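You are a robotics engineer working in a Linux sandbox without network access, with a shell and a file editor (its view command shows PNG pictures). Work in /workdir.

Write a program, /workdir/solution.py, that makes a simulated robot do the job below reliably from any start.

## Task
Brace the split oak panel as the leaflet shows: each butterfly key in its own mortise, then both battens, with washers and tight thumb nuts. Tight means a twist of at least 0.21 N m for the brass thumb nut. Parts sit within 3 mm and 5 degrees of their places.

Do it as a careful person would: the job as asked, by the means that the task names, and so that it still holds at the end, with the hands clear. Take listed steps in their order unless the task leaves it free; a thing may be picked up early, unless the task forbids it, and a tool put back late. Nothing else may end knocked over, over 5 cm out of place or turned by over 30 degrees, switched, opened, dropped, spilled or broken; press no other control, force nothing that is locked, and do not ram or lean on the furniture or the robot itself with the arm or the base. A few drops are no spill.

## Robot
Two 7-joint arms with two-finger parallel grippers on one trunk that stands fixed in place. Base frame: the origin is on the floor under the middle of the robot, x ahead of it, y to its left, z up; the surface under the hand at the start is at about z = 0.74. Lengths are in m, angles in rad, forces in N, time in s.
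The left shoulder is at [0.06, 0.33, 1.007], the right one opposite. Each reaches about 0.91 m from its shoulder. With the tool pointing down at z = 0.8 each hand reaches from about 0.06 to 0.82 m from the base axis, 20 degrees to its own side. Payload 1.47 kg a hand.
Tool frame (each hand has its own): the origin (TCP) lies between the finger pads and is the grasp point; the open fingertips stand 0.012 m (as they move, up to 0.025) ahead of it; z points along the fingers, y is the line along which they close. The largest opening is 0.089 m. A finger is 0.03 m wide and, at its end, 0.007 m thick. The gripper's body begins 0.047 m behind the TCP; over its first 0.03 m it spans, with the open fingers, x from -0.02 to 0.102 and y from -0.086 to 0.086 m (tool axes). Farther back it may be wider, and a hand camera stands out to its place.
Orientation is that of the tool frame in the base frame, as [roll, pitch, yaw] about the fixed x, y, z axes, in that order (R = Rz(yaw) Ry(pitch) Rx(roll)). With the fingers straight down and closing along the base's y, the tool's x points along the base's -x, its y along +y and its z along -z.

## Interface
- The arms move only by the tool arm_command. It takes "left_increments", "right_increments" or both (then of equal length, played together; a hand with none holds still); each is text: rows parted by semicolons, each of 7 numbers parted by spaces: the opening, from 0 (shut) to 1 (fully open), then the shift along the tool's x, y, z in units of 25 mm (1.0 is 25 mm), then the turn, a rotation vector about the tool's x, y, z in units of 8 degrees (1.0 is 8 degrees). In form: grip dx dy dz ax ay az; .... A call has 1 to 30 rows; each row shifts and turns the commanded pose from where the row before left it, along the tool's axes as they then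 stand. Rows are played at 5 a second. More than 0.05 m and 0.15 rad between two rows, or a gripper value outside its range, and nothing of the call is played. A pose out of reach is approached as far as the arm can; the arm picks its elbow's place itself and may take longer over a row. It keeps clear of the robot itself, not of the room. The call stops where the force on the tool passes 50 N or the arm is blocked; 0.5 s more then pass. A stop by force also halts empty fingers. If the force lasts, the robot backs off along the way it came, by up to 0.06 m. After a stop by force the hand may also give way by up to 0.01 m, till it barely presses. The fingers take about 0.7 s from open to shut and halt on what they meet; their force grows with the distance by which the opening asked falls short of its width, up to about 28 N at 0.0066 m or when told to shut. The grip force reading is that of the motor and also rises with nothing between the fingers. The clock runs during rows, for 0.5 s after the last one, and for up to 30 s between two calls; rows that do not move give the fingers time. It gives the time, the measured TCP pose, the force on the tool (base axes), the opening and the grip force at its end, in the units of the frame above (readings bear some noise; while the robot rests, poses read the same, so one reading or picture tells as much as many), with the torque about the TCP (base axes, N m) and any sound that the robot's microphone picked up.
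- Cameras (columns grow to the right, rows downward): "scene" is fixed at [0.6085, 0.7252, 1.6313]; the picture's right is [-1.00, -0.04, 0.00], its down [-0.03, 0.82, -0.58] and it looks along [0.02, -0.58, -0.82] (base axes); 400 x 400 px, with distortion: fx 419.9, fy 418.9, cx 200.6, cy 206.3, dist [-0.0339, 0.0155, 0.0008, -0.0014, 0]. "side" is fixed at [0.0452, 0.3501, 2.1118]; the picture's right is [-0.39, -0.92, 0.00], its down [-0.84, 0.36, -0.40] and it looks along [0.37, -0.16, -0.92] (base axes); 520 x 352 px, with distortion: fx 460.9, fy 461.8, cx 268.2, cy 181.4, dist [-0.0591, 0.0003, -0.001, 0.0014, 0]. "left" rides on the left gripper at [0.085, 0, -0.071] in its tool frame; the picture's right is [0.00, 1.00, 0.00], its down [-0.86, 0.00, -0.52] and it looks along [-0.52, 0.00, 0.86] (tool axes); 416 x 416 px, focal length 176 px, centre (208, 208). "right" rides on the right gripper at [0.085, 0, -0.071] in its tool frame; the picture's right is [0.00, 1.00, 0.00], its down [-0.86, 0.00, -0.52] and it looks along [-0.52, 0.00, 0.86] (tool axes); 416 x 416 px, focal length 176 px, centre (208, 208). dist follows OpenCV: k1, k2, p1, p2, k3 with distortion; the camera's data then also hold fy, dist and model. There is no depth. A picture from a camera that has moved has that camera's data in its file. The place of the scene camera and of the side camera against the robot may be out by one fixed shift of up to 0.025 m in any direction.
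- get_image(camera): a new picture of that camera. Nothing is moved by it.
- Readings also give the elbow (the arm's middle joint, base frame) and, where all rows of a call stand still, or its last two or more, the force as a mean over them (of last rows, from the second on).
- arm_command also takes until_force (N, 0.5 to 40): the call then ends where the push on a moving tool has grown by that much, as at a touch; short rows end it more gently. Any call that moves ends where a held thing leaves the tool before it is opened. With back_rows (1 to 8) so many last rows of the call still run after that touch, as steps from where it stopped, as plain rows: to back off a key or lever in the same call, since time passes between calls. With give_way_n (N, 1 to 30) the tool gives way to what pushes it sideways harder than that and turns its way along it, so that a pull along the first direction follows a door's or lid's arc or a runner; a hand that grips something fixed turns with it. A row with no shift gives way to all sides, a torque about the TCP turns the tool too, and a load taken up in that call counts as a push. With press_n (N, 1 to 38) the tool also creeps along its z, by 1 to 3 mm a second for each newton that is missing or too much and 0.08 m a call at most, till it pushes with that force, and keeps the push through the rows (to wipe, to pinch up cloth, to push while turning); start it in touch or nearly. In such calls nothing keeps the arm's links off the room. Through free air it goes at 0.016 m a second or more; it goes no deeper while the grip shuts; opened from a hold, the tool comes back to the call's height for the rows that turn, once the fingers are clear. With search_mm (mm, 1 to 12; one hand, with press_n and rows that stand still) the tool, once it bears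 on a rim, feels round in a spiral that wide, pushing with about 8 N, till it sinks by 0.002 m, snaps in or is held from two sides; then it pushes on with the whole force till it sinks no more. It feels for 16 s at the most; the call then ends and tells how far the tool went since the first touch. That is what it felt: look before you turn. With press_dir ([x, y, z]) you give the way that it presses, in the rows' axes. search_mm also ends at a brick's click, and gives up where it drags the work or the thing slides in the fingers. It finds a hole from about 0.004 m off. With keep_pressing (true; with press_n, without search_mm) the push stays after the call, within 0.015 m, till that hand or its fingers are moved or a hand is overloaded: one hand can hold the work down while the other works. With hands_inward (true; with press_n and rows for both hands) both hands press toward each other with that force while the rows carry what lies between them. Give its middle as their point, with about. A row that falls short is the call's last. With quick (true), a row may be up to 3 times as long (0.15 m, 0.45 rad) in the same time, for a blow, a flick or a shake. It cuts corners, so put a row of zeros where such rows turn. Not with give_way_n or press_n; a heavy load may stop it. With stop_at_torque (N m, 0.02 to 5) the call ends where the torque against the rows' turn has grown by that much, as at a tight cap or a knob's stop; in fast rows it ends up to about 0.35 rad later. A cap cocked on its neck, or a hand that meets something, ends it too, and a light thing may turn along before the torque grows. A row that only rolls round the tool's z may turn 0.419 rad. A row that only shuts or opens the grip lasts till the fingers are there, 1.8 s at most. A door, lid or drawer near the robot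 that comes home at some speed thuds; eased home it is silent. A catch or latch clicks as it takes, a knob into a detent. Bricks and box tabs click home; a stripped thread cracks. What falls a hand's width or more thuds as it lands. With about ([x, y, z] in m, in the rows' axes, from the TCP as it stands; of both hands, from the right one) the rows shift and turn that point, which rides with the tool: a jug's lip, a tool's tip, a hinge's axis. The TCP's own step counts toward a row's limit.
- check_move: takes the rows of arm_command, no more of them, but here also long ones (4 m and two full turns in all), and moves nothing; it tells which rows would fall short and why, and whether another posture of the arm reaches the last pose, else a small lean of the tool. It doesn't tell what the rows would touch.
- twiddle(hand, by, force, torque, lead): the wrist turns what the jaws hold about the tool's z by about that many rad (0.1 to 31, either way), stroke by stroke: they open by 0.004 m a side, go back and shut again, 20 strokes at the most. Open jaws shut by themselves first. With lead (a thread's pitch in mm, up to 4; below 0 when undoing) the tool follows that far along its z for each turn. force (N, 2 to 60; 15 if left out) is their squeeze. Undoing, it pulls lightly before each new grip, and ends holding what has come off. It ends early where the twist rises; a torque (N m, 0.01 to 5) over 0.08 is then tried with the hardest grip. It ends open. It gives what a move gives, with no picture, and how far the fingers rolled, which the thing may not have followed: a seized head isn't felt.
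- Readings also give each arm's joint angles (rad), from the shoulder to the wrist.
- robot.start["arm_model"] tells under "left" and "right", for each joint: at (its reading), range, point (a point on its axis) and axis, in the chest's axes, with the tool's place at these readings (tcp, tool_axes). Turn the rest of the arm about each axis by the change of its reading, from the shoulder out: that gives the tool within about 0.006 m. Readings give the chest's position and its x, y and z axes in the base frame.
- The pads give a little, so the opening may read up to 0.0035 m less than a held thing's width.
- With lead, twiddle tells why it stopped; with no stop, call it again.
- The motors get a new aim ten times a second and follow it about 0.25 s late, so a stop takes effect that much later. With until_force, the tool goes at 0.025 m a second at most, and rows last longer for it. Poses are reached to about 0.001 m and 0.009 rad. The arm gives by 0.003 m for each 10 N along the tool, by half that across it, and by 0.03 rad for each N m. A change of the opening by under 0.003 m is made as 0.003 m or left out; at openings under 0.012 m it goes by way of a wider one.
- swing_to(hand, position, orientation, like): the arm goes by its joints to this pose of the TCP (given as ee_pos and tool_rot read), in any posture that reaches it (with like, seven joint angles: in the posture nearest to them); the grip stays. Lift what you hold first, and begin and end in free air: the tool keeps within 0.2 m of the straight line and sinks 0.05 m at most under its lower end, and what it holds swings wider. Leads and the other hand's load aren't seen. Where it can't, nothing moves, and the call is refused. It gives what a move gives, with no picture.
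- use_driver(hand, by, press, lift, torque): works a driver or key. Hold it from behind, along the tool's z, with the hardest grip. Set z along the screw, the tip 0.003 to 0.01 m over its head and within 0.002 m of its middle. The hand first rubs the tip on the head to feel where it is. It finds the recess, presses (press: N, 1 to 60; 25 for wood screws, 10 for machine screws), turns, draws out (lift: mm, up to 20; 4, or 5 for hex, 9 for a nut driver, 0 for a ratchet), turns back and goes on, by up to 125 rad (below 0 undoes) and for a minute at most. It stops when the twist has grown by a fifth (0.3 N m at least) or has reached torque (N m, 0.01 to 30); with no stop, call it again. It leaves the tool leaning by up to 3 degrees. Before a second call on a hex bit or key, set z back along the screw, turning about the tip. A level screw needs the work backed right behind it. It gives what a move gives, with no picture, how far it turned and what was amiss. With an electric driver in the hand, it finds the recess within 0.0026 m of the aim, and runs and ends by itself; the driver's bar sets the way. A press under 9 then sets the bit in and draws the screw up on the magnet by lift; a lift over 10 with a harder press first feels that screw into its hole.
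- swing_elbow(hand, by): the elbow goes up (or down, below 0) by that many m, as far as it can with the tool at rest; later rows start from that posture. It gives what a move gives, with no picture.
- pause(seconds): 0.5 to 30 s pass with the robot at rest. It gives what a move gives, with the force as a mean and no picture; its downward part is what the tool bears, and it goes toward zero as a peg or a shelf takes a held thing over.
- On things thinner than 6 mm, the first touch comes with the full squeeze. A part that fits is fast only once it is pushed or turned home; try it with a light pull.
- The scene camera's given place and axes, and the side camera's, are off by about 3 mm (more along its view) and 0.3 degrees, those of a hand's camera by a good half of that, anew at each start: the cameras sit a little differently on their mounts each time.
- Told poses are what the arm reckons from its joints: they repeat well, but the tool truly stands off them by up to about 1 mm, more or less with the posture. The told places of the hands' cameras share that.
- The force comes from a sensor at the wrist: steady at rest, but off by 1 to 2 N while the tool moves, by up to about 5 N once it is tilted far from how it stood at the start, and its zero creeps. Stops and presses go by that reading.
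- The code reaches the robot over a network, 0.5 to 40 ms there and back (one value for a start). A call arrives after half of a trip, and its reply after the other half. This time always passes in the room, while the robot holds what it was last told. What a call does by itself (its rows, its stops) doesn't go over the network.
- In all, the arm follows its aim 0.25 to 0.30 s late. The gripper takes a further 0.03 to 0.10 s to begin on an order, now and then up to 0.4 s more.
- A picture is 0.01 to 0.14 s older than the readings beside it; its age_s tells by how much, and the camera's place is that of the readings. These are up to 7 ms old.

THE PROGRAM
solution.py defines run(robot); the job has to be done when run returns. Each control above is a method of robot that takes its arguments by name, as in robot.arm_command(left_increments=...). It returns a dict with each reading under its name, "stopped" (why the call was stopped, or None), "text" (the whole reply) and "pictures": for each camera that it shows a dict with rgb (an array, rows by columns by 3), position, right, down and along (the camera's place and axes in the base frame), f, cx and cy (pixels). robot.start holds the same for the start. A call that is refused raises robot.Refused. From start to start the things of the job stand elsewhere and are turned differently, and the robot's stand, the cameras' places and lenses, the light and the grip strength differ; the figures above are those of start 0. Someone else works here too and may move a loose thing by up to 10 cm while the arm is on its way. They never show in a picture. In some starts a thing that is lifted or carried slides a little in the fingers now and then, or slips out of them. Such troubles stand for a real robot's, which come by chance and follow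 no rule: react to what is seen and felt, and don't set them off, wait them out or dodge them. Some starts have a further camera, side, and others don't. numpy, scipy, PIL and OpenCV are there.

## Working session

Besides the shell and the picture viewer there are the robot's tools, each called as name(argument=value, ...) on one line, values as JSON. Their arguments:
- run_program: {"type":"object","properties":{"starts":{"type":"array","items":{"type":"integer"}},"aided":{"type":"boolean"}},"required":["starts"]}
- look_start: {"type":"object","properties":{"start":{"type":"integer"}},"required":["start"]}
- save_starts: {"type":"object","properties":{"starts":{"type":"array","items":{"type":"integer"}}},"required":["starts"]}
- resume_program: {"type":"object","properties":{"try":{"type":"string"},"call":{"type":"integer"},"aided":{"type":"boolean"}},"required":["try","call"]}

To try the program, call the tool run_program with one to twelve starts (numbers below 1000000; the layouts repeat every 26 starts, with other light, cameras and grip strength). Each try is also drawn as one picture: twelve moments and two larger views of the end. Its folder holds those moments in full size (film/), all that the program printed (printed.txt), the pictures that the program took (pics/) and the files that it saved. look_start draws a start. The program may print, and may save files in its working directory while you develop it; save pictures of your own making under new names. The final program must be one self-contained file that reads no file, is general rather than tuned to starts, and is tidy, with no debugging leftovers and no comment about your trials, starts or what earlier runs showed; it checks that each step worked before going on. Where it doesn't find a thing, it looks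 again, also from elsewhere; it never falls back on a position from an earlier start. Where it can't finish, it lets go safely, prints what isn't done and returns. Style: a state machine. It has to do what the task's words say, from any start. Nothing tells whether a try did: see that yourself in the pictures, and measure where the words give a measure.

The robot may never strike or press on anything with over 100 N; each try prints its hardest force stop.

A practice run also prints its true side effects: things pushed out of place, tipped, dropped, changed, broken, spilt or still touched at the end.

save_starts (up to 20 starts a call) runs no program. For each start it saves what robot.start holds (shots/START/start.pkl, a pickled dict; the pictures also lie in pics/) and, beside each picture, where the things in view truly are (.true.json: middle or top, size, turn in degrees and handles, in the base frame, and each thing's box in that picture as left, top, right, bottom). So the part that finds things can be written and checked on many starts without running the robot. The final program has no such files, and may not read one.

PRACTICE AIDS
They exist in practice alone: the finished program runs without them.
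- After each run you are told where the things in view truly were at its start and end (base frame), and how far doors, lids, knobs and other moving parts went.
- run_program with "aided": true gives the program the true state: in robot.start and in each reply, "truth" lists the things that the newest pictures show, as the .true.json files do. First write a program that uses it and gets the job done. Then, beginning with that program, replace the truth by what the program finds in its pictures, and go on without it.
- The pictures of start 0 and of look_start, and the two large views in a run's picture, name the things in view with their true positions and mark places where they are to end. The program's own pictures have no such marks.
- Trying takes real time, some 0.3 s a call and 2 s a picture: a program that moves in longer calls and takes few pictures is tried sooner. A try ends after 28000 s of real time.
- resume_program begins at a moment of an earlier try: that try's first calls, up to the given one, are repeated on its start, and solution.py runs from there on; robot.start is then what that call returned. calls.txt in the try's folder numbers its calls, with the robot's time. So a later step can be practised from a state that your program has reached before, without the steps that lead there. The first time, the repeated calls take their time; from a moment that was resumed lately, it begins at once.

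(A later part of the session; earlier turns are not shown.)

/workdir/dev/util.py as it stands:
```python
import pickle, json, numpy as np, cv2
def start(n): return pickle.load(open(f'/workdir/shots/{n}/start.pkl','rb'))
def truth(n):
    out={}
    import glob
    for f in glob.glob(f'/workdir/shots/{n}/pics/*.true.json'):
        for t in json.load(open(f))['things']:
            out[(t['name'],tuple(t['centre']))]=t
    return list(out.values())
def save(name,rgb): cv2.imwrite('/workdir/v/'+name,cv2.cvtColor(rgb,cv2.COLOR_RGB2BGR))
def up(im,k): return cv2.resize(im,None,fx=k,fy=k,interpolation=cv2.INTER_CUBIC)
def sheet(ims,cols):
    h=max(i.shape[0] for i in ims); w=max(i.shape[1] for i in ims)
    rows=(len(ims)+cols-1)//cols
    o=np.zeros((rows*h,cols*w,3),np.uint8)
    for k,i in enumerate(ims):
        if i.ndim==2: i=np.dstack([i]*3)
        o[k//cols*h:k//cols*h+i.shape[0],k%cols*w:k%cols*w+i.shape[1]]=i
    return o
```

```bash
cd /workdir; ls -R runs/003_start0 | head -70; cut -c1-260 runs/003_start0/printed.txt | head -110; head -20 runs/003_start0/calls.txt | cut -c1-200
```

```text
runs/003_start0:
calls.txt
film
film.png
pic_000_left_leaf.pkl
pic_001_left_leaf.pkl
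pic_002_left_leaf.pkl
pic_003_left_panel.pkl
pic_004_left_panel.pkl
pic_005_left_panel.pkl
pic_006_left_panel.pkl
pic_007_left_panel.pkl
pic_008_left_panel.pkl
pic_009_left_shut.pkl
pic_010_left_parts.pkl
pic_011_left_parts.pkl
pics
printed.txt
solution.py

runs/003_start0/film:
00_0s.png
01_6s.png
02_13s.png
03_19s.png
04_24s.png
05_31s.png
06_36s.png
07_43s.png
08_49s.png
09_54s.png
10_62s.png
11_64s.png

runs/003_start0/pics:
000_left.json
000_left.png
000_right.json
000_right.png
000_scene.json
000_scene.png
000_side.json
000_side.png
002_left.json
002_left.png
004_left.json
004_left.png
006_left.json
006_left.png
009_left.json
009_left.png
011_left.json
011_left.png
013_left.json
013_left.png
015_left.json
015_left.png
018_left.json
018_left.png
020_left.json
020_left.png
022_left.json
022_left.png
024_left.json
024_left.png
070_left.json
070_left.png
072_left.json
072_left.png
move left [0.55  0.125 1.   ] -> [0.5507 0.1252 1.0007] rot err [0.0006 0.002  0.0016] F [0.0, 0.0, 0.7] w 0.0889 stop None t 1.8
t: 1.8
left_ee_pos: [0.5507, 0.1252, 1.0007]
left_tool_rot: [3.141, -0.002, -3.14]
left_ft_force: [0.0, 0.0, 0.7]
left_wrist_torque: [0.01, 0.0, 0.0]
left_grip_width: 0.0889
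left_finger_force: 0.1
left_joint angles: [0.649, 0.197, -0.281, 1.709, 0.058, 1.244, -2.784]
left_elbow: [0.1541, 0.2771, 1.2838]
right_ee_pos: [0.3728, -0.1197, 1.0695]
right_tool_rot: [-3.142, 0.0, 3.141]
right_ft_force: [0.1, 0.0, 0.4]
right_wrist_torque: [0.0, 0.02, 0.0]
right_grip_width: 0.0889
right_finger_force: 0.1
right_joint angles: [1.087, -0.382, -0.403, 2.091, -0.15, 1.405, -2.409]
right_elbow: [0.048, -0.397, 1.2971]
left joints allow a turn about the tool's z of: [0.175, -5.934]
chest position: [-0.0, 0.0002, 1.0072]
chest axes: [[1.0, 0.0, 0.0001], [0.0, 1.0, 0.0], [-0.0001, 0.0, 1.0]]
['stopped', 'text', 't', 'left_ee_pos', 'left_tool_rot', 'left_ft_force', 'left_wrist_torque', 'left_grip_width', 'left_finger_force', 'left_joint angles', 'left_elbow', 'right_ee_pos', 'right_tool_rot', 'right_ft_force', 'right_wrist_torque', 'right_grip_widt
taken
['stopped', 'text', 'taken', 'truth', 'pictures']
move left [0.72  0.125 0.97 ] -> [0.7194 0.1236 0.9696] rot err [-0.0058 -0.001   0.0004] F [0.9, -1.6, -0.8] w 0.0889 stop None t 3.5
move left [0.76 0.2  0.95] -> [0.7599 0.1993 0.9501] rot err [ 0.0031 -0.003  -0.0039] F [1.0, -1.3, -0.8] w 0.0889 stop None t 4.7
move left [0.76 0.05 0.95] -> [0.7605 0.0516 0.9499] rot err [0.0049 0.006  0.0011] F [0.5, -1.1, -1.4] w 0.0889 stop None t 6.3
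move left [0.614 0.125 0.92 ] -> [0.6132 0.1238 0.919 ] rot err [-0.0004 -0.005  -0.0016] F [0.2, -0.5, -0.1] w 0.0889 stop None t 8.2
move left [0.65  0.125 0.85 ] -> [0.6504 0.125  0.8501] rot err [-0.0016  0.002  -0.0016] F [0.2, 0.0, 0.2] w 0.0889 stop None t 9.5
move left [0.65 0.22 0.83] -> [0.6497 0.2202 0.8302] rot err [-0.0016  0.     -0.0016] F [0.0, -0.3, 0.3] w 0.0889 stop None t 11.0
move left [0.65 0.02 0.83] -> [0.6514 0.0202 0.8296] rot err [0.0006 0.     0.0016] F [-0.3, -0.5, 0.1] w 0.0889 stop None t 12.9
move left [0.58 0.02 0.83] -> [0.5796 0.0193 0.83  ] rot err [-0.0016 -0.002   0.0016] F [-0.1, -0.4, 0.2] w 0.0889 stop None t 14.2
move left [0.58 0.22 0.83] -> [0.5797 0.22   0.8295] rot err [-0.0036 -0.      0.0004] F [-0.5, 0.0, 0.2] w 0.0889 stop None t 16.2
grip left 0.0 0.0 22.0
move left [0.55  0.125 0.8  ] -> [0.5498 0.1253 0.7995] rot err [0.0016 0.002  0.0006] F [0.1, -0.1, 1.1] w 0.0 stop None t 18.9
move left [0.55  0.125 0.76 ] -> [0.5508 0.1244 0.7943] rot err [ 0.0004  0.002  -0.0016] F [0.2, 0.4, 0.5] w 0.0 stop stopped in row 5 (left hand): the force on the tool changed by as much as was asked; the commanded pose now lies on the row's line, as far al
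t: 20.4
left_ee_pos: [0.5508, 0.1244, 0.7943]
left_tool_rot: [-3.142, -0.002, 3.14]
left_ft_force: [0.2, 0.4, 0.5]
left_wrist_torque: [-0.04, 0.05, 0.01]
left_grip_width: 0.0
left_finger_force: 22.8
left_joint angles: [0.586, 0.454, -0.201, 1.981, 0.134, 0.723, -2.838]
left_elbow: [0.2111, 0.242, 1.2479]
right_ee_pos: [0.3728, -0.1199, 1.0694]
right_tool_rot: [-3.142, 0.0, 3.141]
right_ft_force: [0.1, 0.1, 0.5]
right_wrist_torque: [-0.01, 0.01, 0.0]
right_grip_width: 0.0889
right_finger_force: 0.0
right_joint angles: [1.086, -0.382, -0.403, 2.091, -0.15, 1.407, -2.409]
right_elbow: [0.048, -0.397, 1.2971]
left joints allow a turn about the tool's z of: [0.873, -6.283]
chest position: [-0.0, 0.0002, 1.0072]
chest axes: [[1.0, 0.0, 0.0], [0.0, 1.0, 0.0], [0.0, 0.0, 1.0]]
stopped in row 5 (left hand): the force on the tool changed by as much as was asked; the commanded pose now lies on the row's line, as far along as the tool got
move left [0.55  0.125 0.85 ] -> [0.5484 0.1255 0.8497] rot err [0.0004 0.002  0.0006] F [-0.2, 0.0, 0.1] w 0.0 stop None t 21.3
move left [0.4  0.27 0.85] -> [0.4003 0.2697 0.8491] rot err [-0.0016  0.     -0.0006] F [0.3, -0.3, 0.0] w 0.0 stop None t 23.2
move left [0.4  0.27 0.78] -> [0.3997 0.2707 0.7801] rot err [-0.0006 -0.002  -0.0006] F [0.3, 0.1, -0.2] w 0.0 stop None t 24.4
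move left [0.4  0.27 0.74] -> [0.4009 0.2699 0.7643] rot err [-0.0006 -0.002  -0.0006] F [-0.4, -0.2, 0.9] w 0.0 stop stopped in row 8 (left hand): the force on the tool changed by as much as was asked; the commanded pose now lies on the row's line, as far alo
t: 26.4
left_ee_pos: [0.4009, 0.2699, 0.7643]
left_tool_rot: [-3.141, 0.002, 3.141]
left_ft_force: [-0.4, -0.2, 0.9]
left_wrist_torque: [0.03, -0.01, 0.01]
left_grip_width: 0.0
left_finger_force: 22.4
left_joint angles: [0.483, 0.049, -0.302, 2.7, 0.037, 0.393, -2.993]
left_elbow: [0.124, 0.314, 1.2971]
right_ee_pos: [0.3728, -0.1199, 1.0694]
right_tool_rot: [-3.142, 0.0, 3.141]
right_ft_force: [-0.6, 0.3, 0.3]
right_wrist_torque: [-0.05, -0.07, 0.0]
right_grip_width: 0.0889
right_finger_force: 0.1
right_joint angles: [1.086, -0.382, -0.403, 2.093, -0.15, 1.407, -2.409]
right_elbow: [0.048, -0.397, 1.2971]
left joints allow a turn about the tool's z of: [0.0, -6.109]
chest position: [-0.0, 0.0002, 1.0072]
chest axes: [[1.0, 0.0, 0.0], [0.0, 1.0, 0.0], [0.0, 0.0, 1.0]]
stopped in row 8 (left hand): the force on the tool changed by as much as was asked; the commanded pose now lies on the row's line, as far along as the tool got
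move left [0.4  0.27 0.8 ] -> [0.3992 0.2698 0.8003] rot err [-0.0006 -0.005  -0.0004] F [-0.1, -0.2, 0.4] w 0.0 stop None t 27.4
grip left 0.1 0.0101 0.0
move left [0.4   0.27  0.775] -> [0.4001 0.2709 0.7749] rot err [-0.0006 -0.004   0.0006] F [0.0, -0.6, 0.5] w 0.0101 stop None t 29.1
move left [0.4  0.27 0.74] -> [0.4002 0.2696 0.765 ] rot err [ 0.0006 -0.     -0.0016] F [0.2, -0.1, 0.5] w 0.0049 stop stopped in row 5 (left hand): the force on the tool changed by as much as was asked; the commanded pose now lies on the row's line, as far a
move left [0.4  0.27 0.79] -> [0.3994 0.2706 0.7899] rot err [-0.0006 -0.002   0.0066] F [0.1, 0.0, 0.0] w 0.0095 stop None t 31.4
grip left 0.2 0.0175 0.0
move left [0.4   0.27  0.775] -> [0.4003 0.2695 0.7748] rot err [ 0.0016 -0.     -0.0016] F [0.1, 0.4, -0.2] w 0.0175 stop None t 33.1
move left [0.4  0.27 0.74] -> [0.4009 0.2696 0.7654] rot err [ 0.0016  0.001  -0.0016] F [0.1, -0.1, 0.3] w 0.0175 stop stopped in row 5 (left hand): the force on the tool changed by as much as was asked; the commanded pose now lies on the row's line, as far a
move left [0.4  0.27 0.79] -> [0.3995 0.2705 0.7893] rot err [ 0.0016 -0.     -0.0004] F [-0.1, 0.1, 0.3] w 0.0175 stop None t 35.5
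grip left 0.3 0.0269 0.1
move left [0.4   0.27  0.775] -> [0.4003 0.2693 0.7756] rot err [ 0.0016 -0.     -0.0016] F [0.0, -0.6, 0.4] w 0.0269 stop None t 37.1
move left [0.4  0.27 0.74] -> [0.4    0.2693 0.7651] rot err [ 0.0016 -0.     -0.0016] F [-0.4, 0.1, 1.5] w 0.0269 stop stopped in row 6 (left hand): the force on the tool changed by as much as was asked; the commanded pose now lies on the row's line, as far a
move left [0.4  0.27 0.79] -> [0.4002 0.2708 0.7898] rot err [ 0.0016 -0.002  -0.0004] F [-0.1, -0.2, 0.4] w 0.0269 stop None t 39.5
grip left 0.4 0.0357 0.0
move left [0.4   0.27  0.775] -> [0.3999 0.2697 0.7754] rot err [0.0016 0.     0.0006] F [0.4, -0.1, 0.4] w 0.0357 stop None t 41.2
move left [0.4  0.27 0.74] -> [0.3999 0.2695 0.7645] rot err [0.0016 0.     0.0006] F [-0.3, 0.3, 1.5] w 0.0357 stop stopped in row 6 (left hand): the force on the tool changed by as much as was asked; the commanded pose now lies on the row's line, as far alon
move left [0.4  0.27 0.79] -> [0.3998 0.2709 0.7898] rot err [ 0.0016 -0.001   0.0006] F [0.3, -0.5, 0.5] w 0.0357 stop None t 43.6
grip left 0.5 0.0448 0.1
move left [0.4   0.27  0.775] -> [0.4001 0.2694 0.7749] rot err [ 0.0016 -0.001   0.0006] F [0.4, -0.2, 0.2] w 0.0448 stop None t 45.3
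move left [0.4  0.27 0.74] -> [0.4002 0.2697 0.7637] rot err [-0.0006 -0.001   0.0006] F [-0.1, 0.0, 0.3] w 0.0448 stop stopped in row 6 (left hand): the force on the tool changed by as much as was asked; the commanded pose now lies on the row's line, as far a
move left [0.4  0.27 0.79] -> [0.4002 0.2706 0.7902] rot err [-0.0006 -0.      0.0016] F [0.1, -0.3, 1.0] w 0.0448 stop None t 47.8
grip left 0.7 0.0626 0.0
move left [0.4   0.27  0.775] -> [0.4004 0.2694 0.7744] rot err [-0.0004  0.003   0.0016] F [0.3, 0.0, 0.1] w 0.0626 stop None t 49.5
move left [0.4  0.27 0.74] -> [0.4    0.2696 0.7604] rot err [-0.0004  0.003   0.0016] F [0.2, -0.2, 0.6] w 0.0626 stop stopped in row 7 (left hand): the force on the tool changed by as much as was asked; the commanded pose now lies on the row's line, as far a
move left [0.4  0.27 0.79] -> [0.4007 0.2706 0.7903] rot err [-0.0006  0.     -0.0006] F [0.6, -0.2, 0.5] w 0.0626 stop None t 52.1
grip left 1.0 0.0889 0.0
move left [0.4   0.27  0.775] -> [0.4001 0.2702 0.7751] rot err [-0.0006  0.     -0.0006] F [0.0, 0.5, 0.5] w 0.0889 stop None t 53.8
move left [0.4  0.27 0.74] -> [0.4001 0.2698 0.7618] rot err [-0.0016  0.     -0.0006] F [-0.5, -0.2, 0.9] w 0.0889 stop stopped in row 7 (left hand): the force on the tool changed by as much as was asked; the commanded pose now lies on the row's line, as far 
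1 1.8 s arm_command
2 1.8 s get_image
3 3.5 s arm_command
4 3.5 s get_image
5 4.7 s arm_command
6 4.7 s get_image
7 6.3 s arm_command
8 6.3 s get_image
9 8.2 s arm_command
10 8.2 s get_image
11 9.5 s arm_command
12 9.5 s get_image
13 11.0 s arm_command
14 11.0 s get_image
15 12.9 s arm_command
16 13.0 s get_image
17 14.2 s arm_command
18 14.3 s get_image
19 16.2 s arm_command
20 16.2 s get_image
```

```bash
cd /workdir/dev; cat >> util.py <<'E'
import glob
def pics(run,pat='*'):
    return [pickle.load(open(f,'rb')) for f in sorted(glob.glob(f'/workdir/runs/{run}*/pic_{pat}.pkl'))]
E
python3 -c "
from util import *
P=pics('003')
save('a.png',sheet([up(p['rgb'][::-1,::-1][60:],2.5) for p in P[1:3]],2))
save('b.png',sheet([up(p['rgb'],1.6) for p in P[3:9]],3))
save('c.png',sheet([up(p['rgb'],1.6) for p in P[9:12]],3))
print({k:v for k,v in P[3].items() if k not in('rgb','reply','last')})
"
```

```text
{'position': array([0.5283, 0.124 , 0.9889]), 'right': array([ 2.1e-03,  1.0e+00, -8.0e-04]), 'down': array([ 0.8537, -0.0014,  0.5209]), 'along': array([ 0.5209, -0.0018, -0.8537]), 'f': 175.5, 'cx': 208.0, 'cy': 208.0, 'age_s': 0.048}
```

View /workdir/v/a.png

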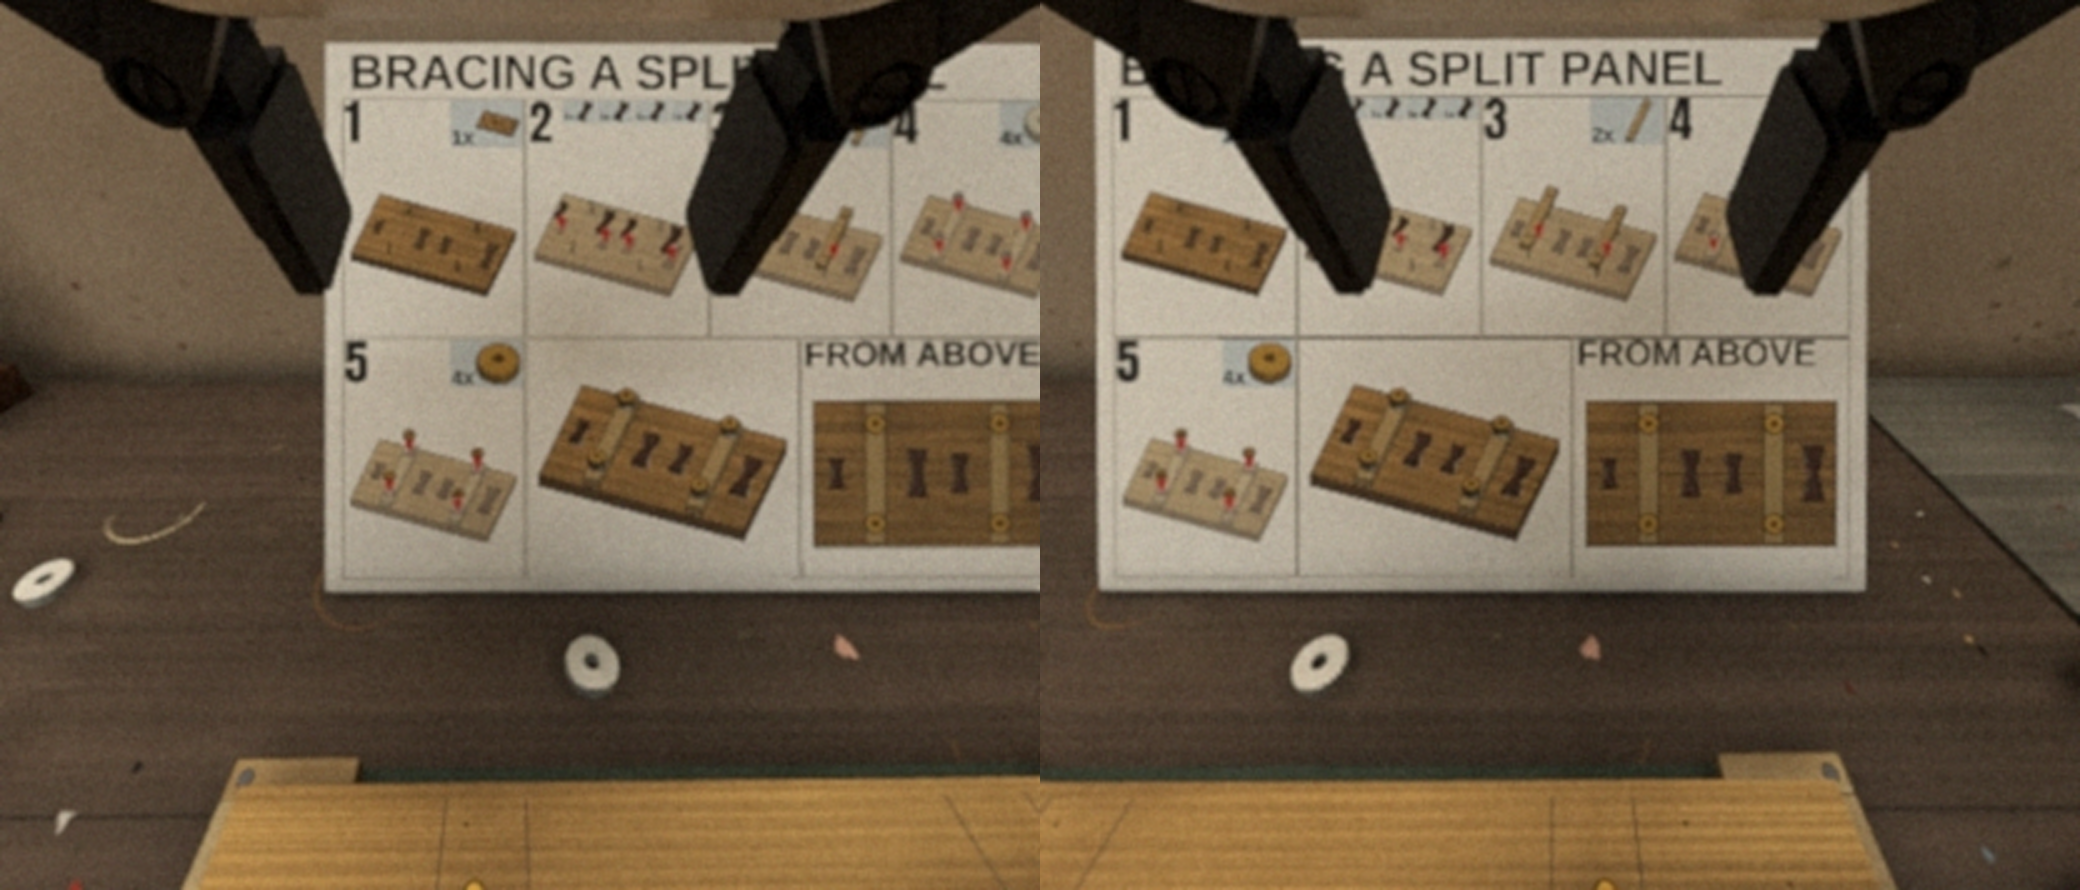

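View /workdir/v/b.png

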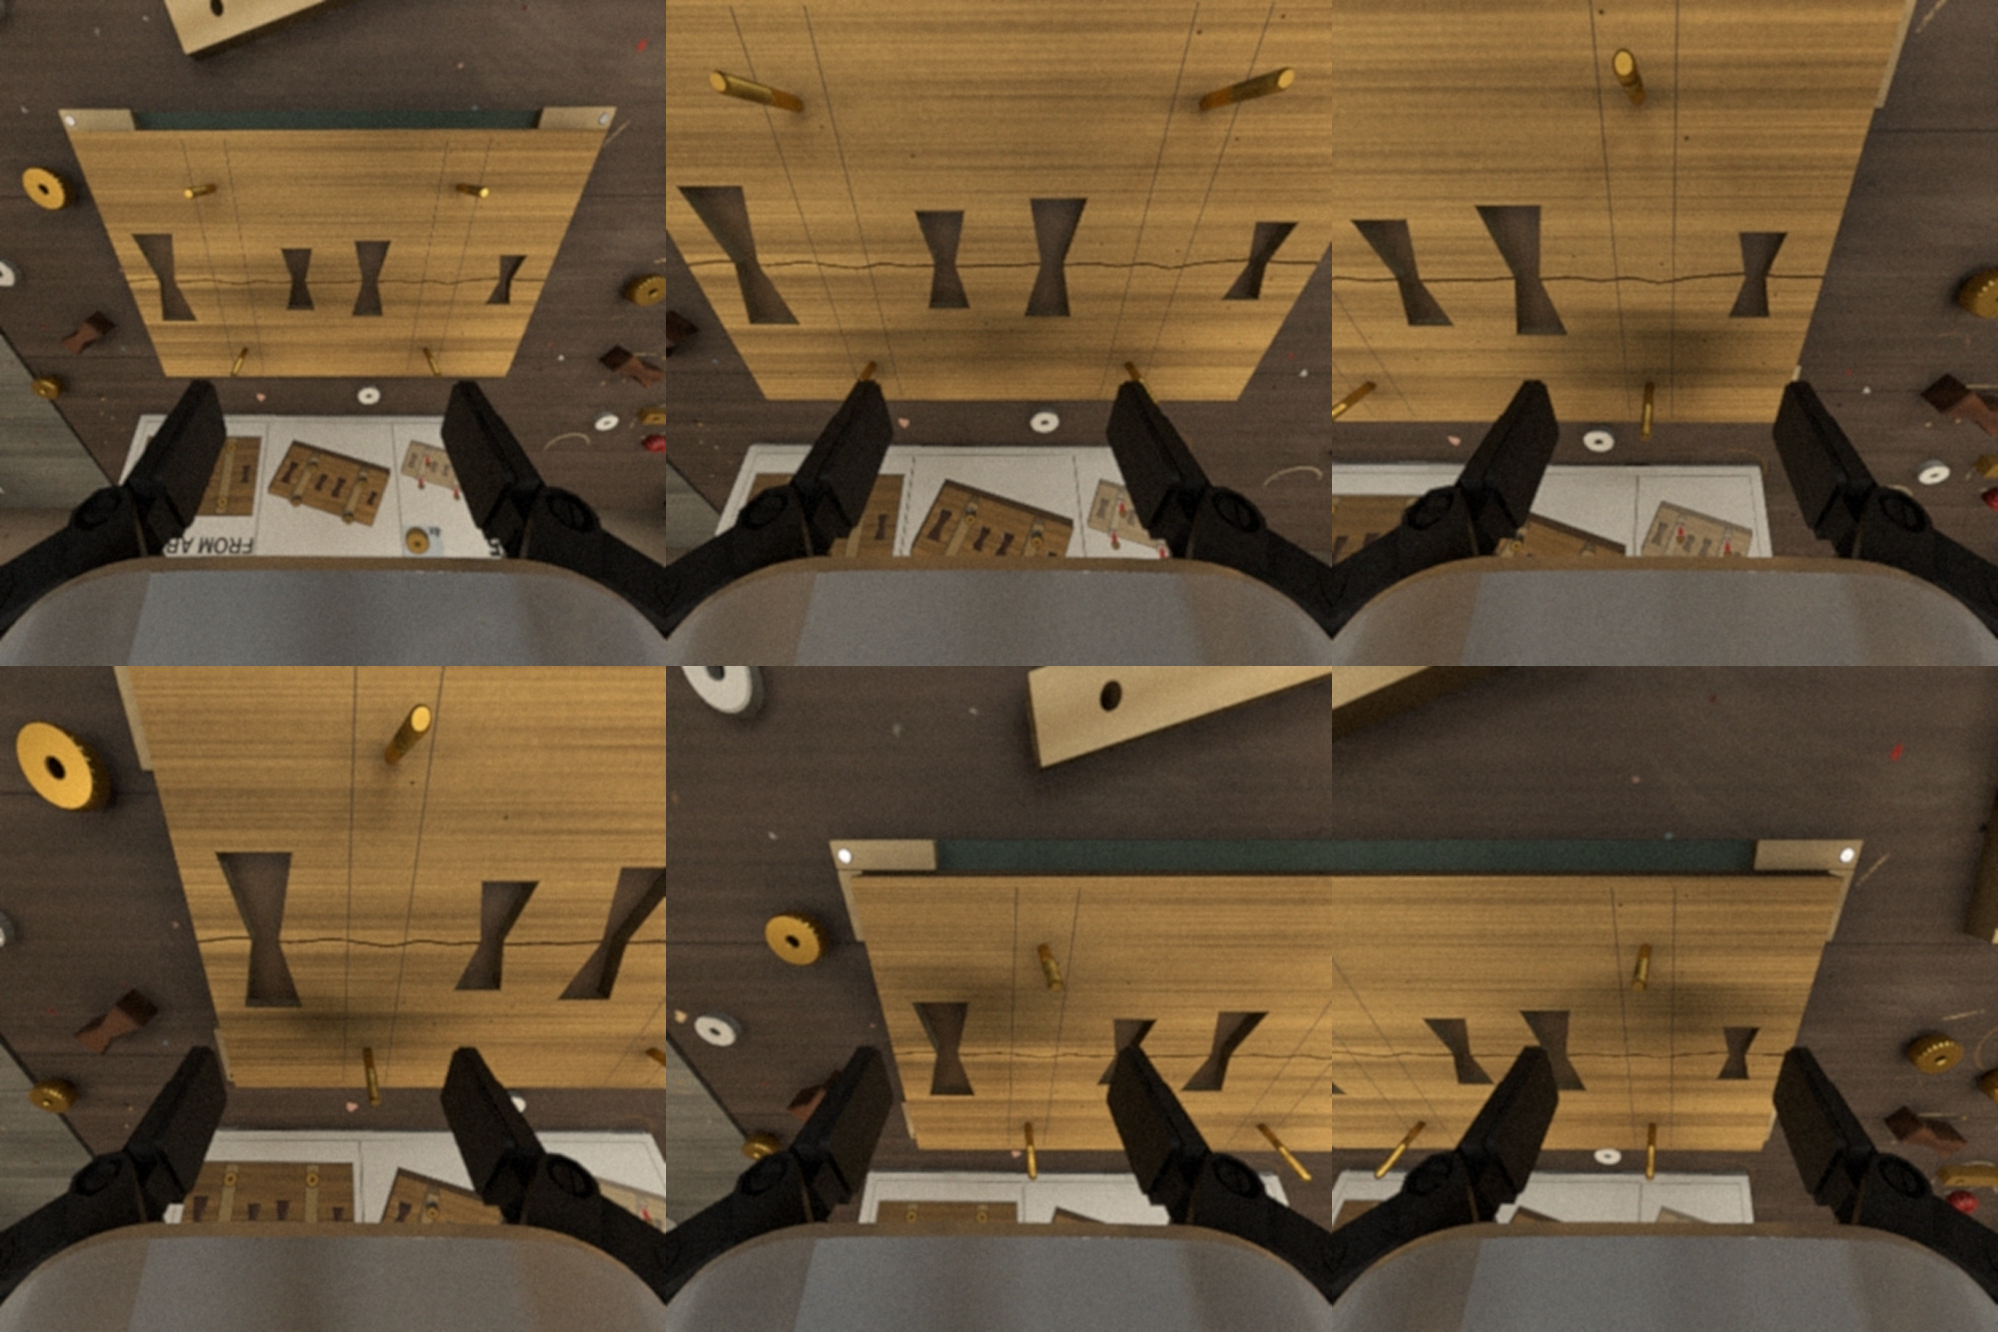

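View /workdir/v/c.png

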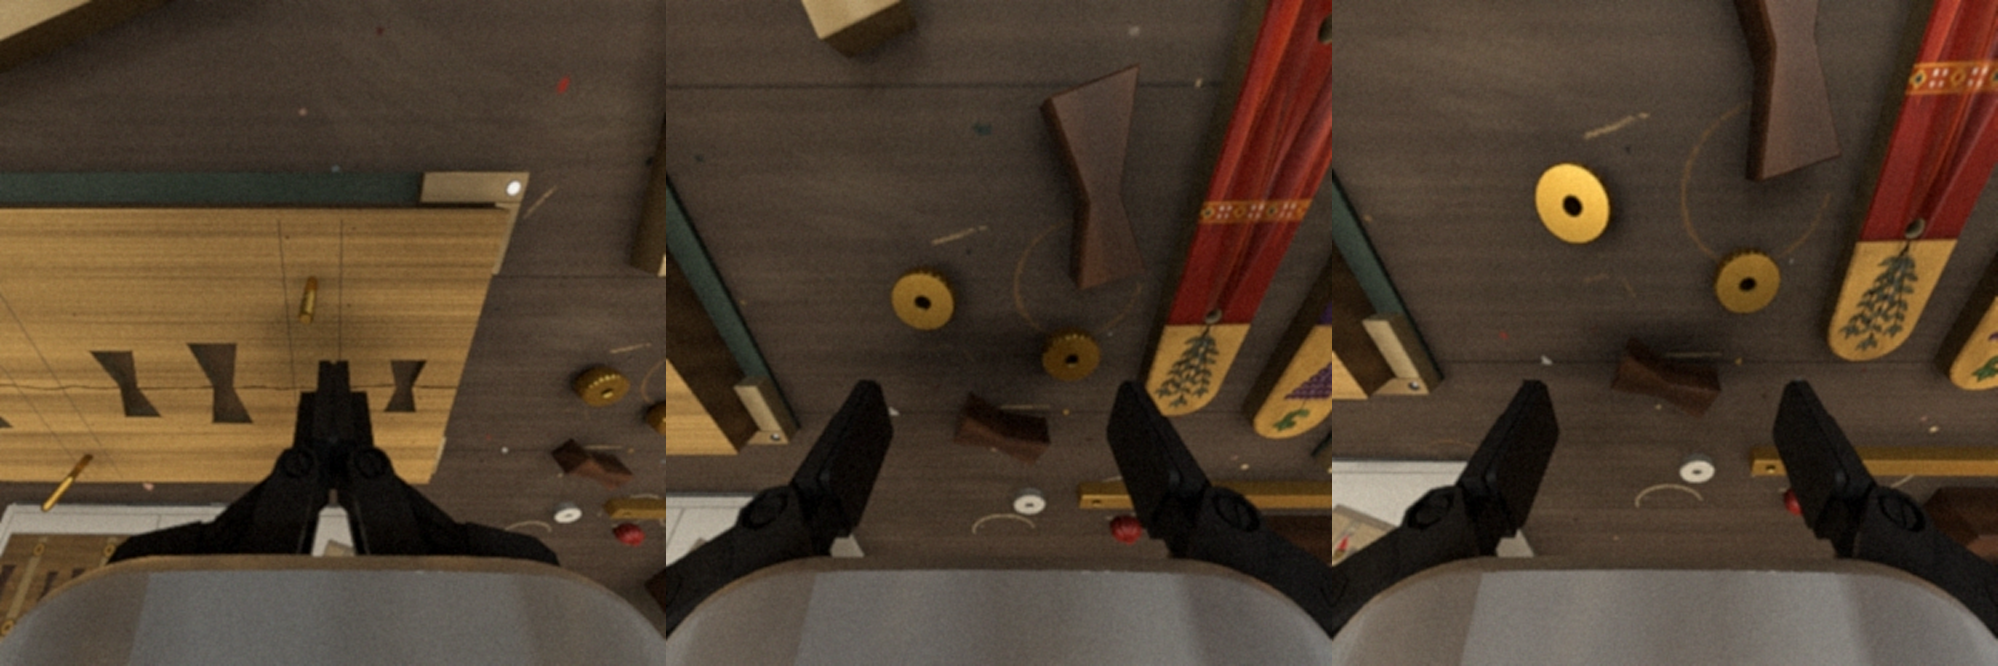

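```bash
cd /workdir/dev; cat >> util.py <<'E'
def proj(p,X):
    d=np.asarray(X,float)-p['position']
    z=d@p['along']; x=d@p['right']/z; y=d@p['down']/z
    if 'dist' in p:
        k1,k2,p1,p2,k3=p['dist']; r2=x*x+y*y; k=1+k1*r2+k2*r2*r2+k3*r2**3
        x,y=x*k+2*p1*x*y+p2*(r2+2*x*x), y*k+p1*(r2+2*y*y)+2*p2*x*y
    return np.stack([p['cx']-.5+p['f']*x,p['cy']-.5+p.get('fy',p['f'])*y],-1)
def ortho(p,x0,x1,y0,y1,z,res):
    xs=np.arange(x0,x1,res); ys=np.arange(y0,y1,res)
    X=np.stack(np.meshgrid(xs,ys,[z],indexing='ij'),-1)[:,:,0]
    uv=proj(p,X).astype(np.float32)
    return cv2.remap(p['rgb'],uv[...,0],uv[...,1],cv2.INTER_CUBIC)
E
python3 -c "
from util import *
P=pics('003')
ims=[]
for i in (3,4,6):
    o=ortho(P[i],0.614-0.11,0.614+0.11,0.125-0.18,0.125+0.18,0.770,0.00025)
    for k in range(0,1440,40):
        cv2.line(o,(k,0),(k,8),(255,255,255),1); 
        if k%80==0: cv2.putText(o,str(k//4-180),(k-12,22),0,0.4,(255,255,255))
    for k in range(0,880,40):
        cv2.line(o,(0,k),(8,k),(255,255,255),1); cv2.putText(o,str(k//4-110),(10,k+4),0,0.4,(255,255,255))
    ims.append(o)
save('a.png',sheet(ims[1:],1))
"
```

```text
(no output)
```

View /workdir/v/a.png

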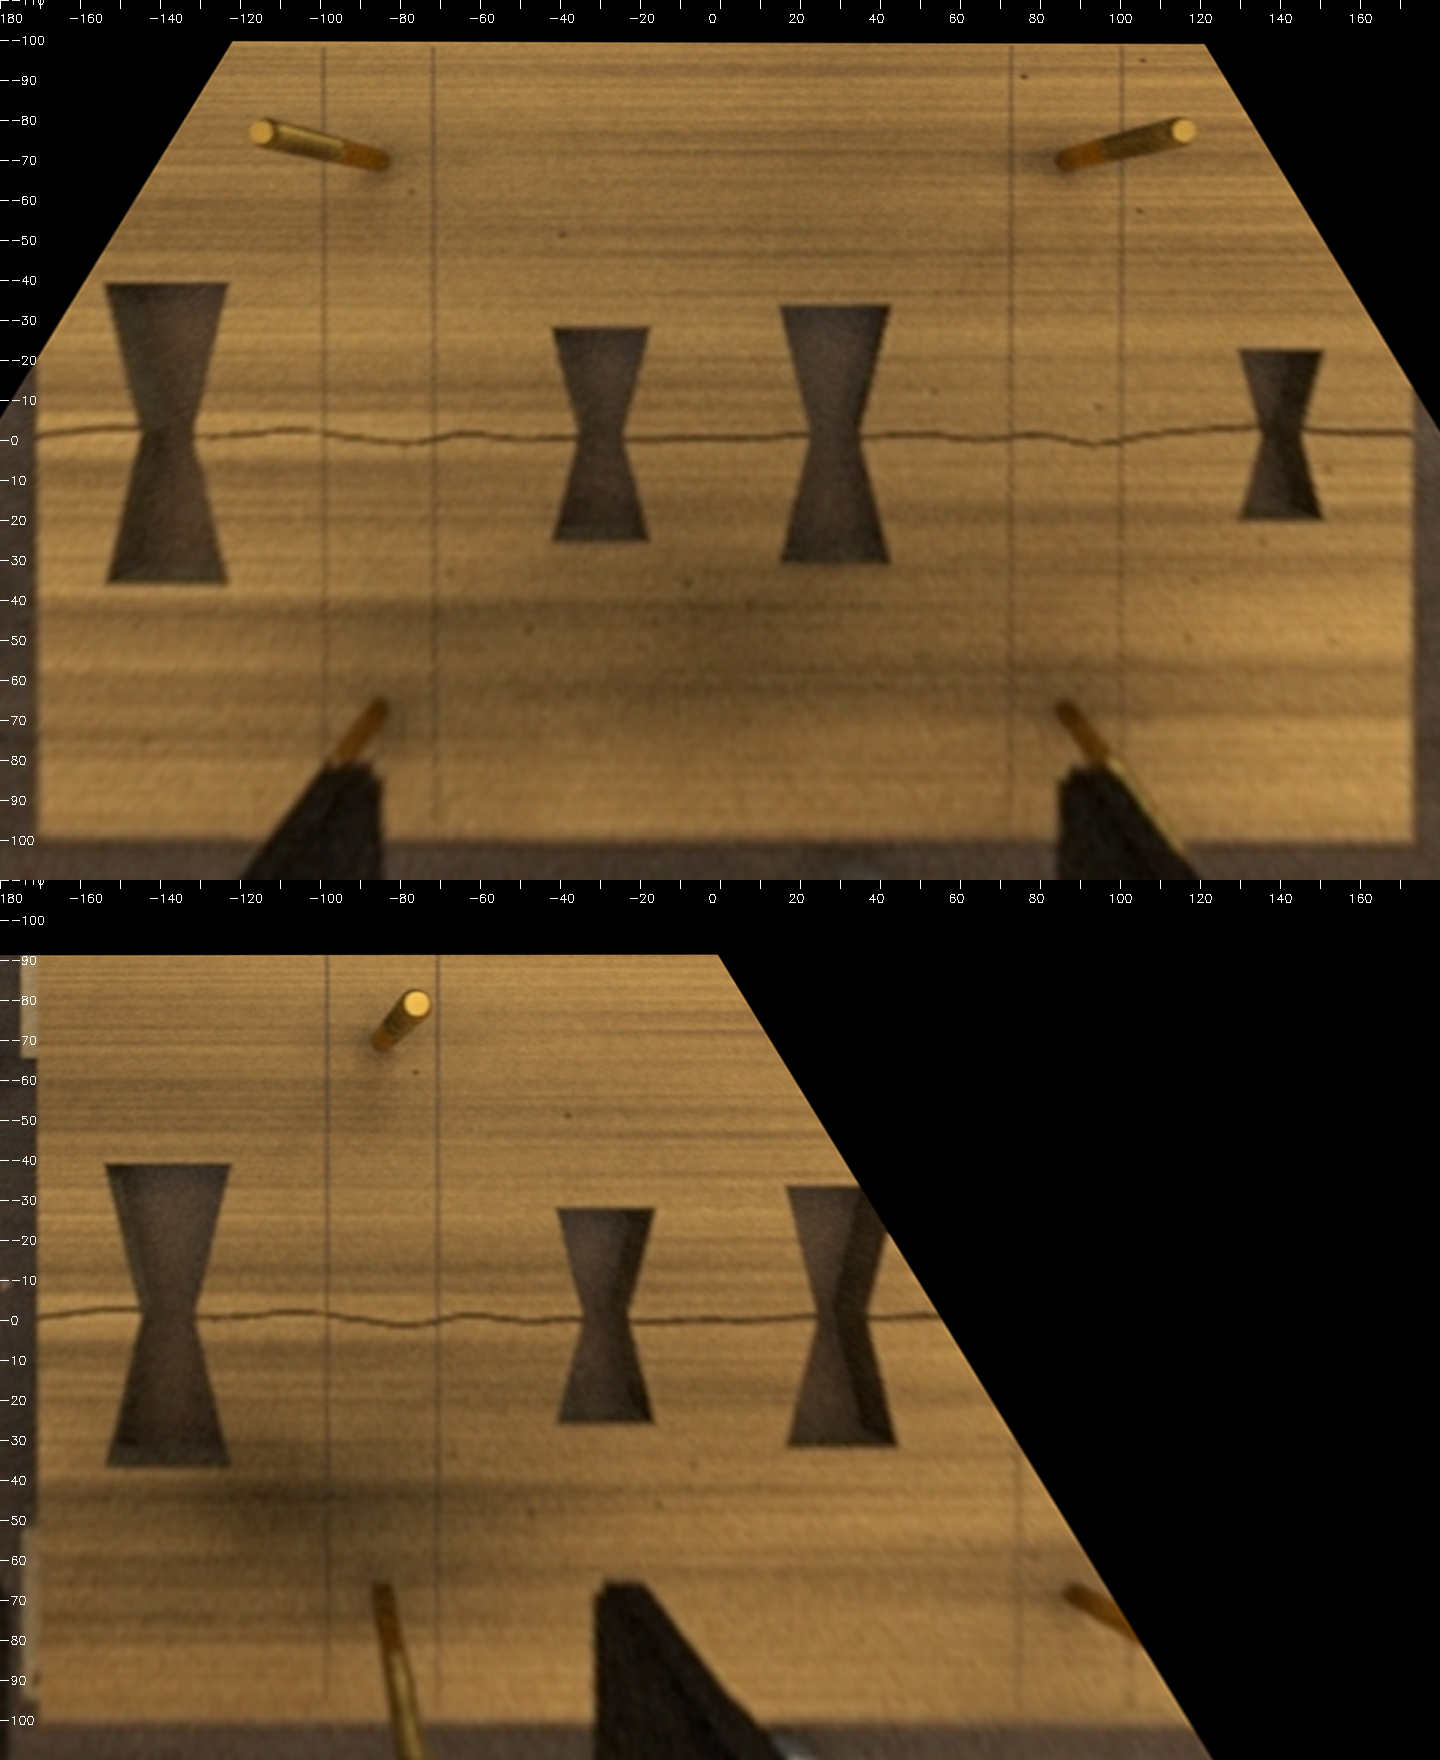

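```bash
cd /workdir; cat > dev/base.py <<'E'
import math, time, pickle
import numpy as np, cv2
from scipy.spatial.transform import Rotation as Rot

def rpy(v): return Rot.from_euler('xyz', v).as_matrix()
R0 = np.diag([-1., 1., -1.])
def frame(q):
    """q = x y z yaw leanx leany"""
    return Rot.from_rotvec([q[5], -q[4], 0]).as_matrix() @ Rot.from_euler('z', q[3]).as_matrix() @ R0

class Bot:
    def __init__(s, robot):
        s.r = robot; s.last = robot.start; s.grip = {'left': 1.0, 'right': 1.0}; s.n = 0
        s.q = {h: np.array([*robot.start[h + '_ee_pos'], 0, 0, 0.]) for h in ('left', 'right')}
        s.R = {h: rpy(robot.start[h + '_tool_rot']) for h in ('left', 'right')}
    def pose(s, h):
        return np.array(s.last[h + '_ee_pos']), rpy(s.last[h + '_tool_rot'])
    def rows(s, h, q1, g, step=0.03, turn=0.13):
        q0 = s.q[h]; d = q1 - q0
        n = max(1, int(math.ceil(max(np.linalg.norm(d[:3]) / step, np.linalg.norm(d[3:]) / turn))))
        out = []; R = s.R[h]
        for i in range(n):
            R1 = frame(q0 + d * (i + 1) / n)
            out.append([g, *(R.T @ d[:3] / n / 0.025), *(Rot.from_matrix(R.T @ R1).as_rotvec() / math.radians(8))])
            R = R1
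        return out
    def txt(s, rows): return ';'.join(' '.join('%.5f' % v for v in r) for r in rows)
    def send(s, h, rows, **kw):
        s.last = s.r.arm_command(**{h + '_increments': s.txt(rows)}, **kw)
        s.grip[h] = rows[-1][0]
        return s.last
    def move(s, h, q, g=None, step=0.03, quiet=False, **kw):
        g = s.grip[h] if g is None else g
        q = np.array(list(q) + [0] * (6 - len(q)), float)
        rows = s.rows(h, q, g, step)
        for i in range(0, len(rows), 30):
            s.send(h, rows[i:i + 30], **kw)
            if s.last['stopped']: break
        p, Q = s.pose(h)
        s.q[h] = q.copy(); s.R[h] = frame(q)
        if s.last['stopped'] or 'press_n' in kw: s.q[h][:3] = p
        if not quiet: print('move', h, np.round(q, 4), '->', np.round((p - q[:3])*1000,1), 'rot', np.round(Rot.from_matrix(Q @ frame(q).T).as_rotvec()*1000, 0), 'F', s.last[h + '_ft_force'], 'w', s.last[h + '_grip_width'], 't', s.last['t'], s.extra())
        return s.last
    def extra(s):
        return ' | '.join(l for l in s.last['text'].split('\n') if not l.startswith(('left_', 'right_', 'chest', 't:', 'left joints', 'right joints')))
    def setgrip(s, h, g):
        s.send(h, [[g, 0, 0, 0, 0, 0, 0]])
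        print('grip', h, g, s.last[h + '_grip_width'], s.last[h + '_finger_force'], s.last[h + '_ft_force'], s.extra())
    def pic(s, cam, tag=''):
        r = s.r.get_image(camera=cam)
        p = r['pictures'][cam]
        d = dict(p); d['reply'] = {k: v for k, v in r.items() if k != 'pictures'}; d['last'] = {k: v for k, v in s.last.items() if k != 'pictures'}
        d['cam'] = cam
        pickle.dump(d, open('pic_%03d_%s_%s.pkl' % (s.n, cam, tag), 'wb')); s.n += 1
        s.truth = r.get('truth')
        return p
E
cat > dev/e2.py <<'E'
def run(robot):
    b = Bot(robot)
    for q in ([0.88,0.41,0.77,0,0,0],[0.88,0.41,0.77,3.2,0.5,0],[0.6,0.1,0.8,-1.5,0,0],[0.7,0.1,0.8,1.5,0,0]):
        r = robot.check_move(left_increments=b.txt(b.rows('left', np.array(q), 1.0, 0.2, 0.5)))
        print({k:v for k,v in r.items() if k not in('pictures','truth')})
    b.move('right', [0.35, -0.35, 1.05])
    for h,sg in (('left',1),('right',-1)):
        x,y=0.614,0.125
        b.move(h, [x, y, 0.95]); b.pic(h,'cal')
        for yaw in (0,1.57,3.14,4.71):
            b.move(h, [x, y, 0.86, sg*yaw]); b.pic(h,'cal')
        for yaw in (4.71,3.14,1.57,0):
            b.move(h, [x, y, 0.83, sg*yaw]); b.pic(h,'cal')
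        b.move(h, [x, y, 0.92, 0, 0.4]); b.pic(h,'cal')
        b.move(h, [x-0.05, y, 0.92, 0, -0.4]); b.pic(h,'cal')
        b.move(h, [x, y, 1.0])
        b.move(h, [0.4, sg*0.4, 1.0])
    # gripper seen from the other hand
    b.move('left', [0.50, 0.10, 0.90, 1.57])
    b.move('right', [0.50, -0.15, 0.88, -1.57+3.14*0, 0, 0])
    b.move('right', [0.50, -0.15, 0.88, -1.57, 0, 0.0]); 
    b.move('right', [0.50, -0.12, 0.90, -1.57, 0, 0.6]); b.pic('right','hand')
    b.pic('scene','hand'); b.pic('side','hand')
E
python3 - <<'E'
import sys; sys.path.insert(0,'/workdir/dev')
from base import *
print(frame([0,0,0,0,0.3,0])[:,2], frame([0,0,0,0,0,0.3])[:,2], frame([0,0,0,1.57,0,0])[:,0])
E
```

```text
[ 0.29552021  0.         -0.95533649] [ 0.          0.29552021 -0.95533649] [-7.96326711e-04 -9.99999683e-01  0.00000000e+00]
```

```bash
cd /workdir; python3 - <<'E'
s=open('dev/e2.py').read()
s=s[:s.index("    # gripper seen")]+'''    b.move('left', [0.50, 0.06, 0.90, 0])
    b.move('right', [0.50, -0.25, 0.95, -4.71, 0, 0])
    b.move('right', [0.50, -0.10, 0.95, -4.71, 0, 0.8]); b.pic('right','hand')
    b.setgrip('left',0.35); b.pic('right','hand'); b.pic('left','hand')
    b.move('left', [0.50, 0.06, 0.90, 4.71]); b.pic('right','hand')
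    b.setgrip('left',1); b.pic('right','hand')
    b.pic('scene','hand'); b.pic('side','hand')
'''
open('dev/e2.py','w').write(s)
E
cat dev/base.py dev/e2.py > solution.py
```

```text
(no output)
```

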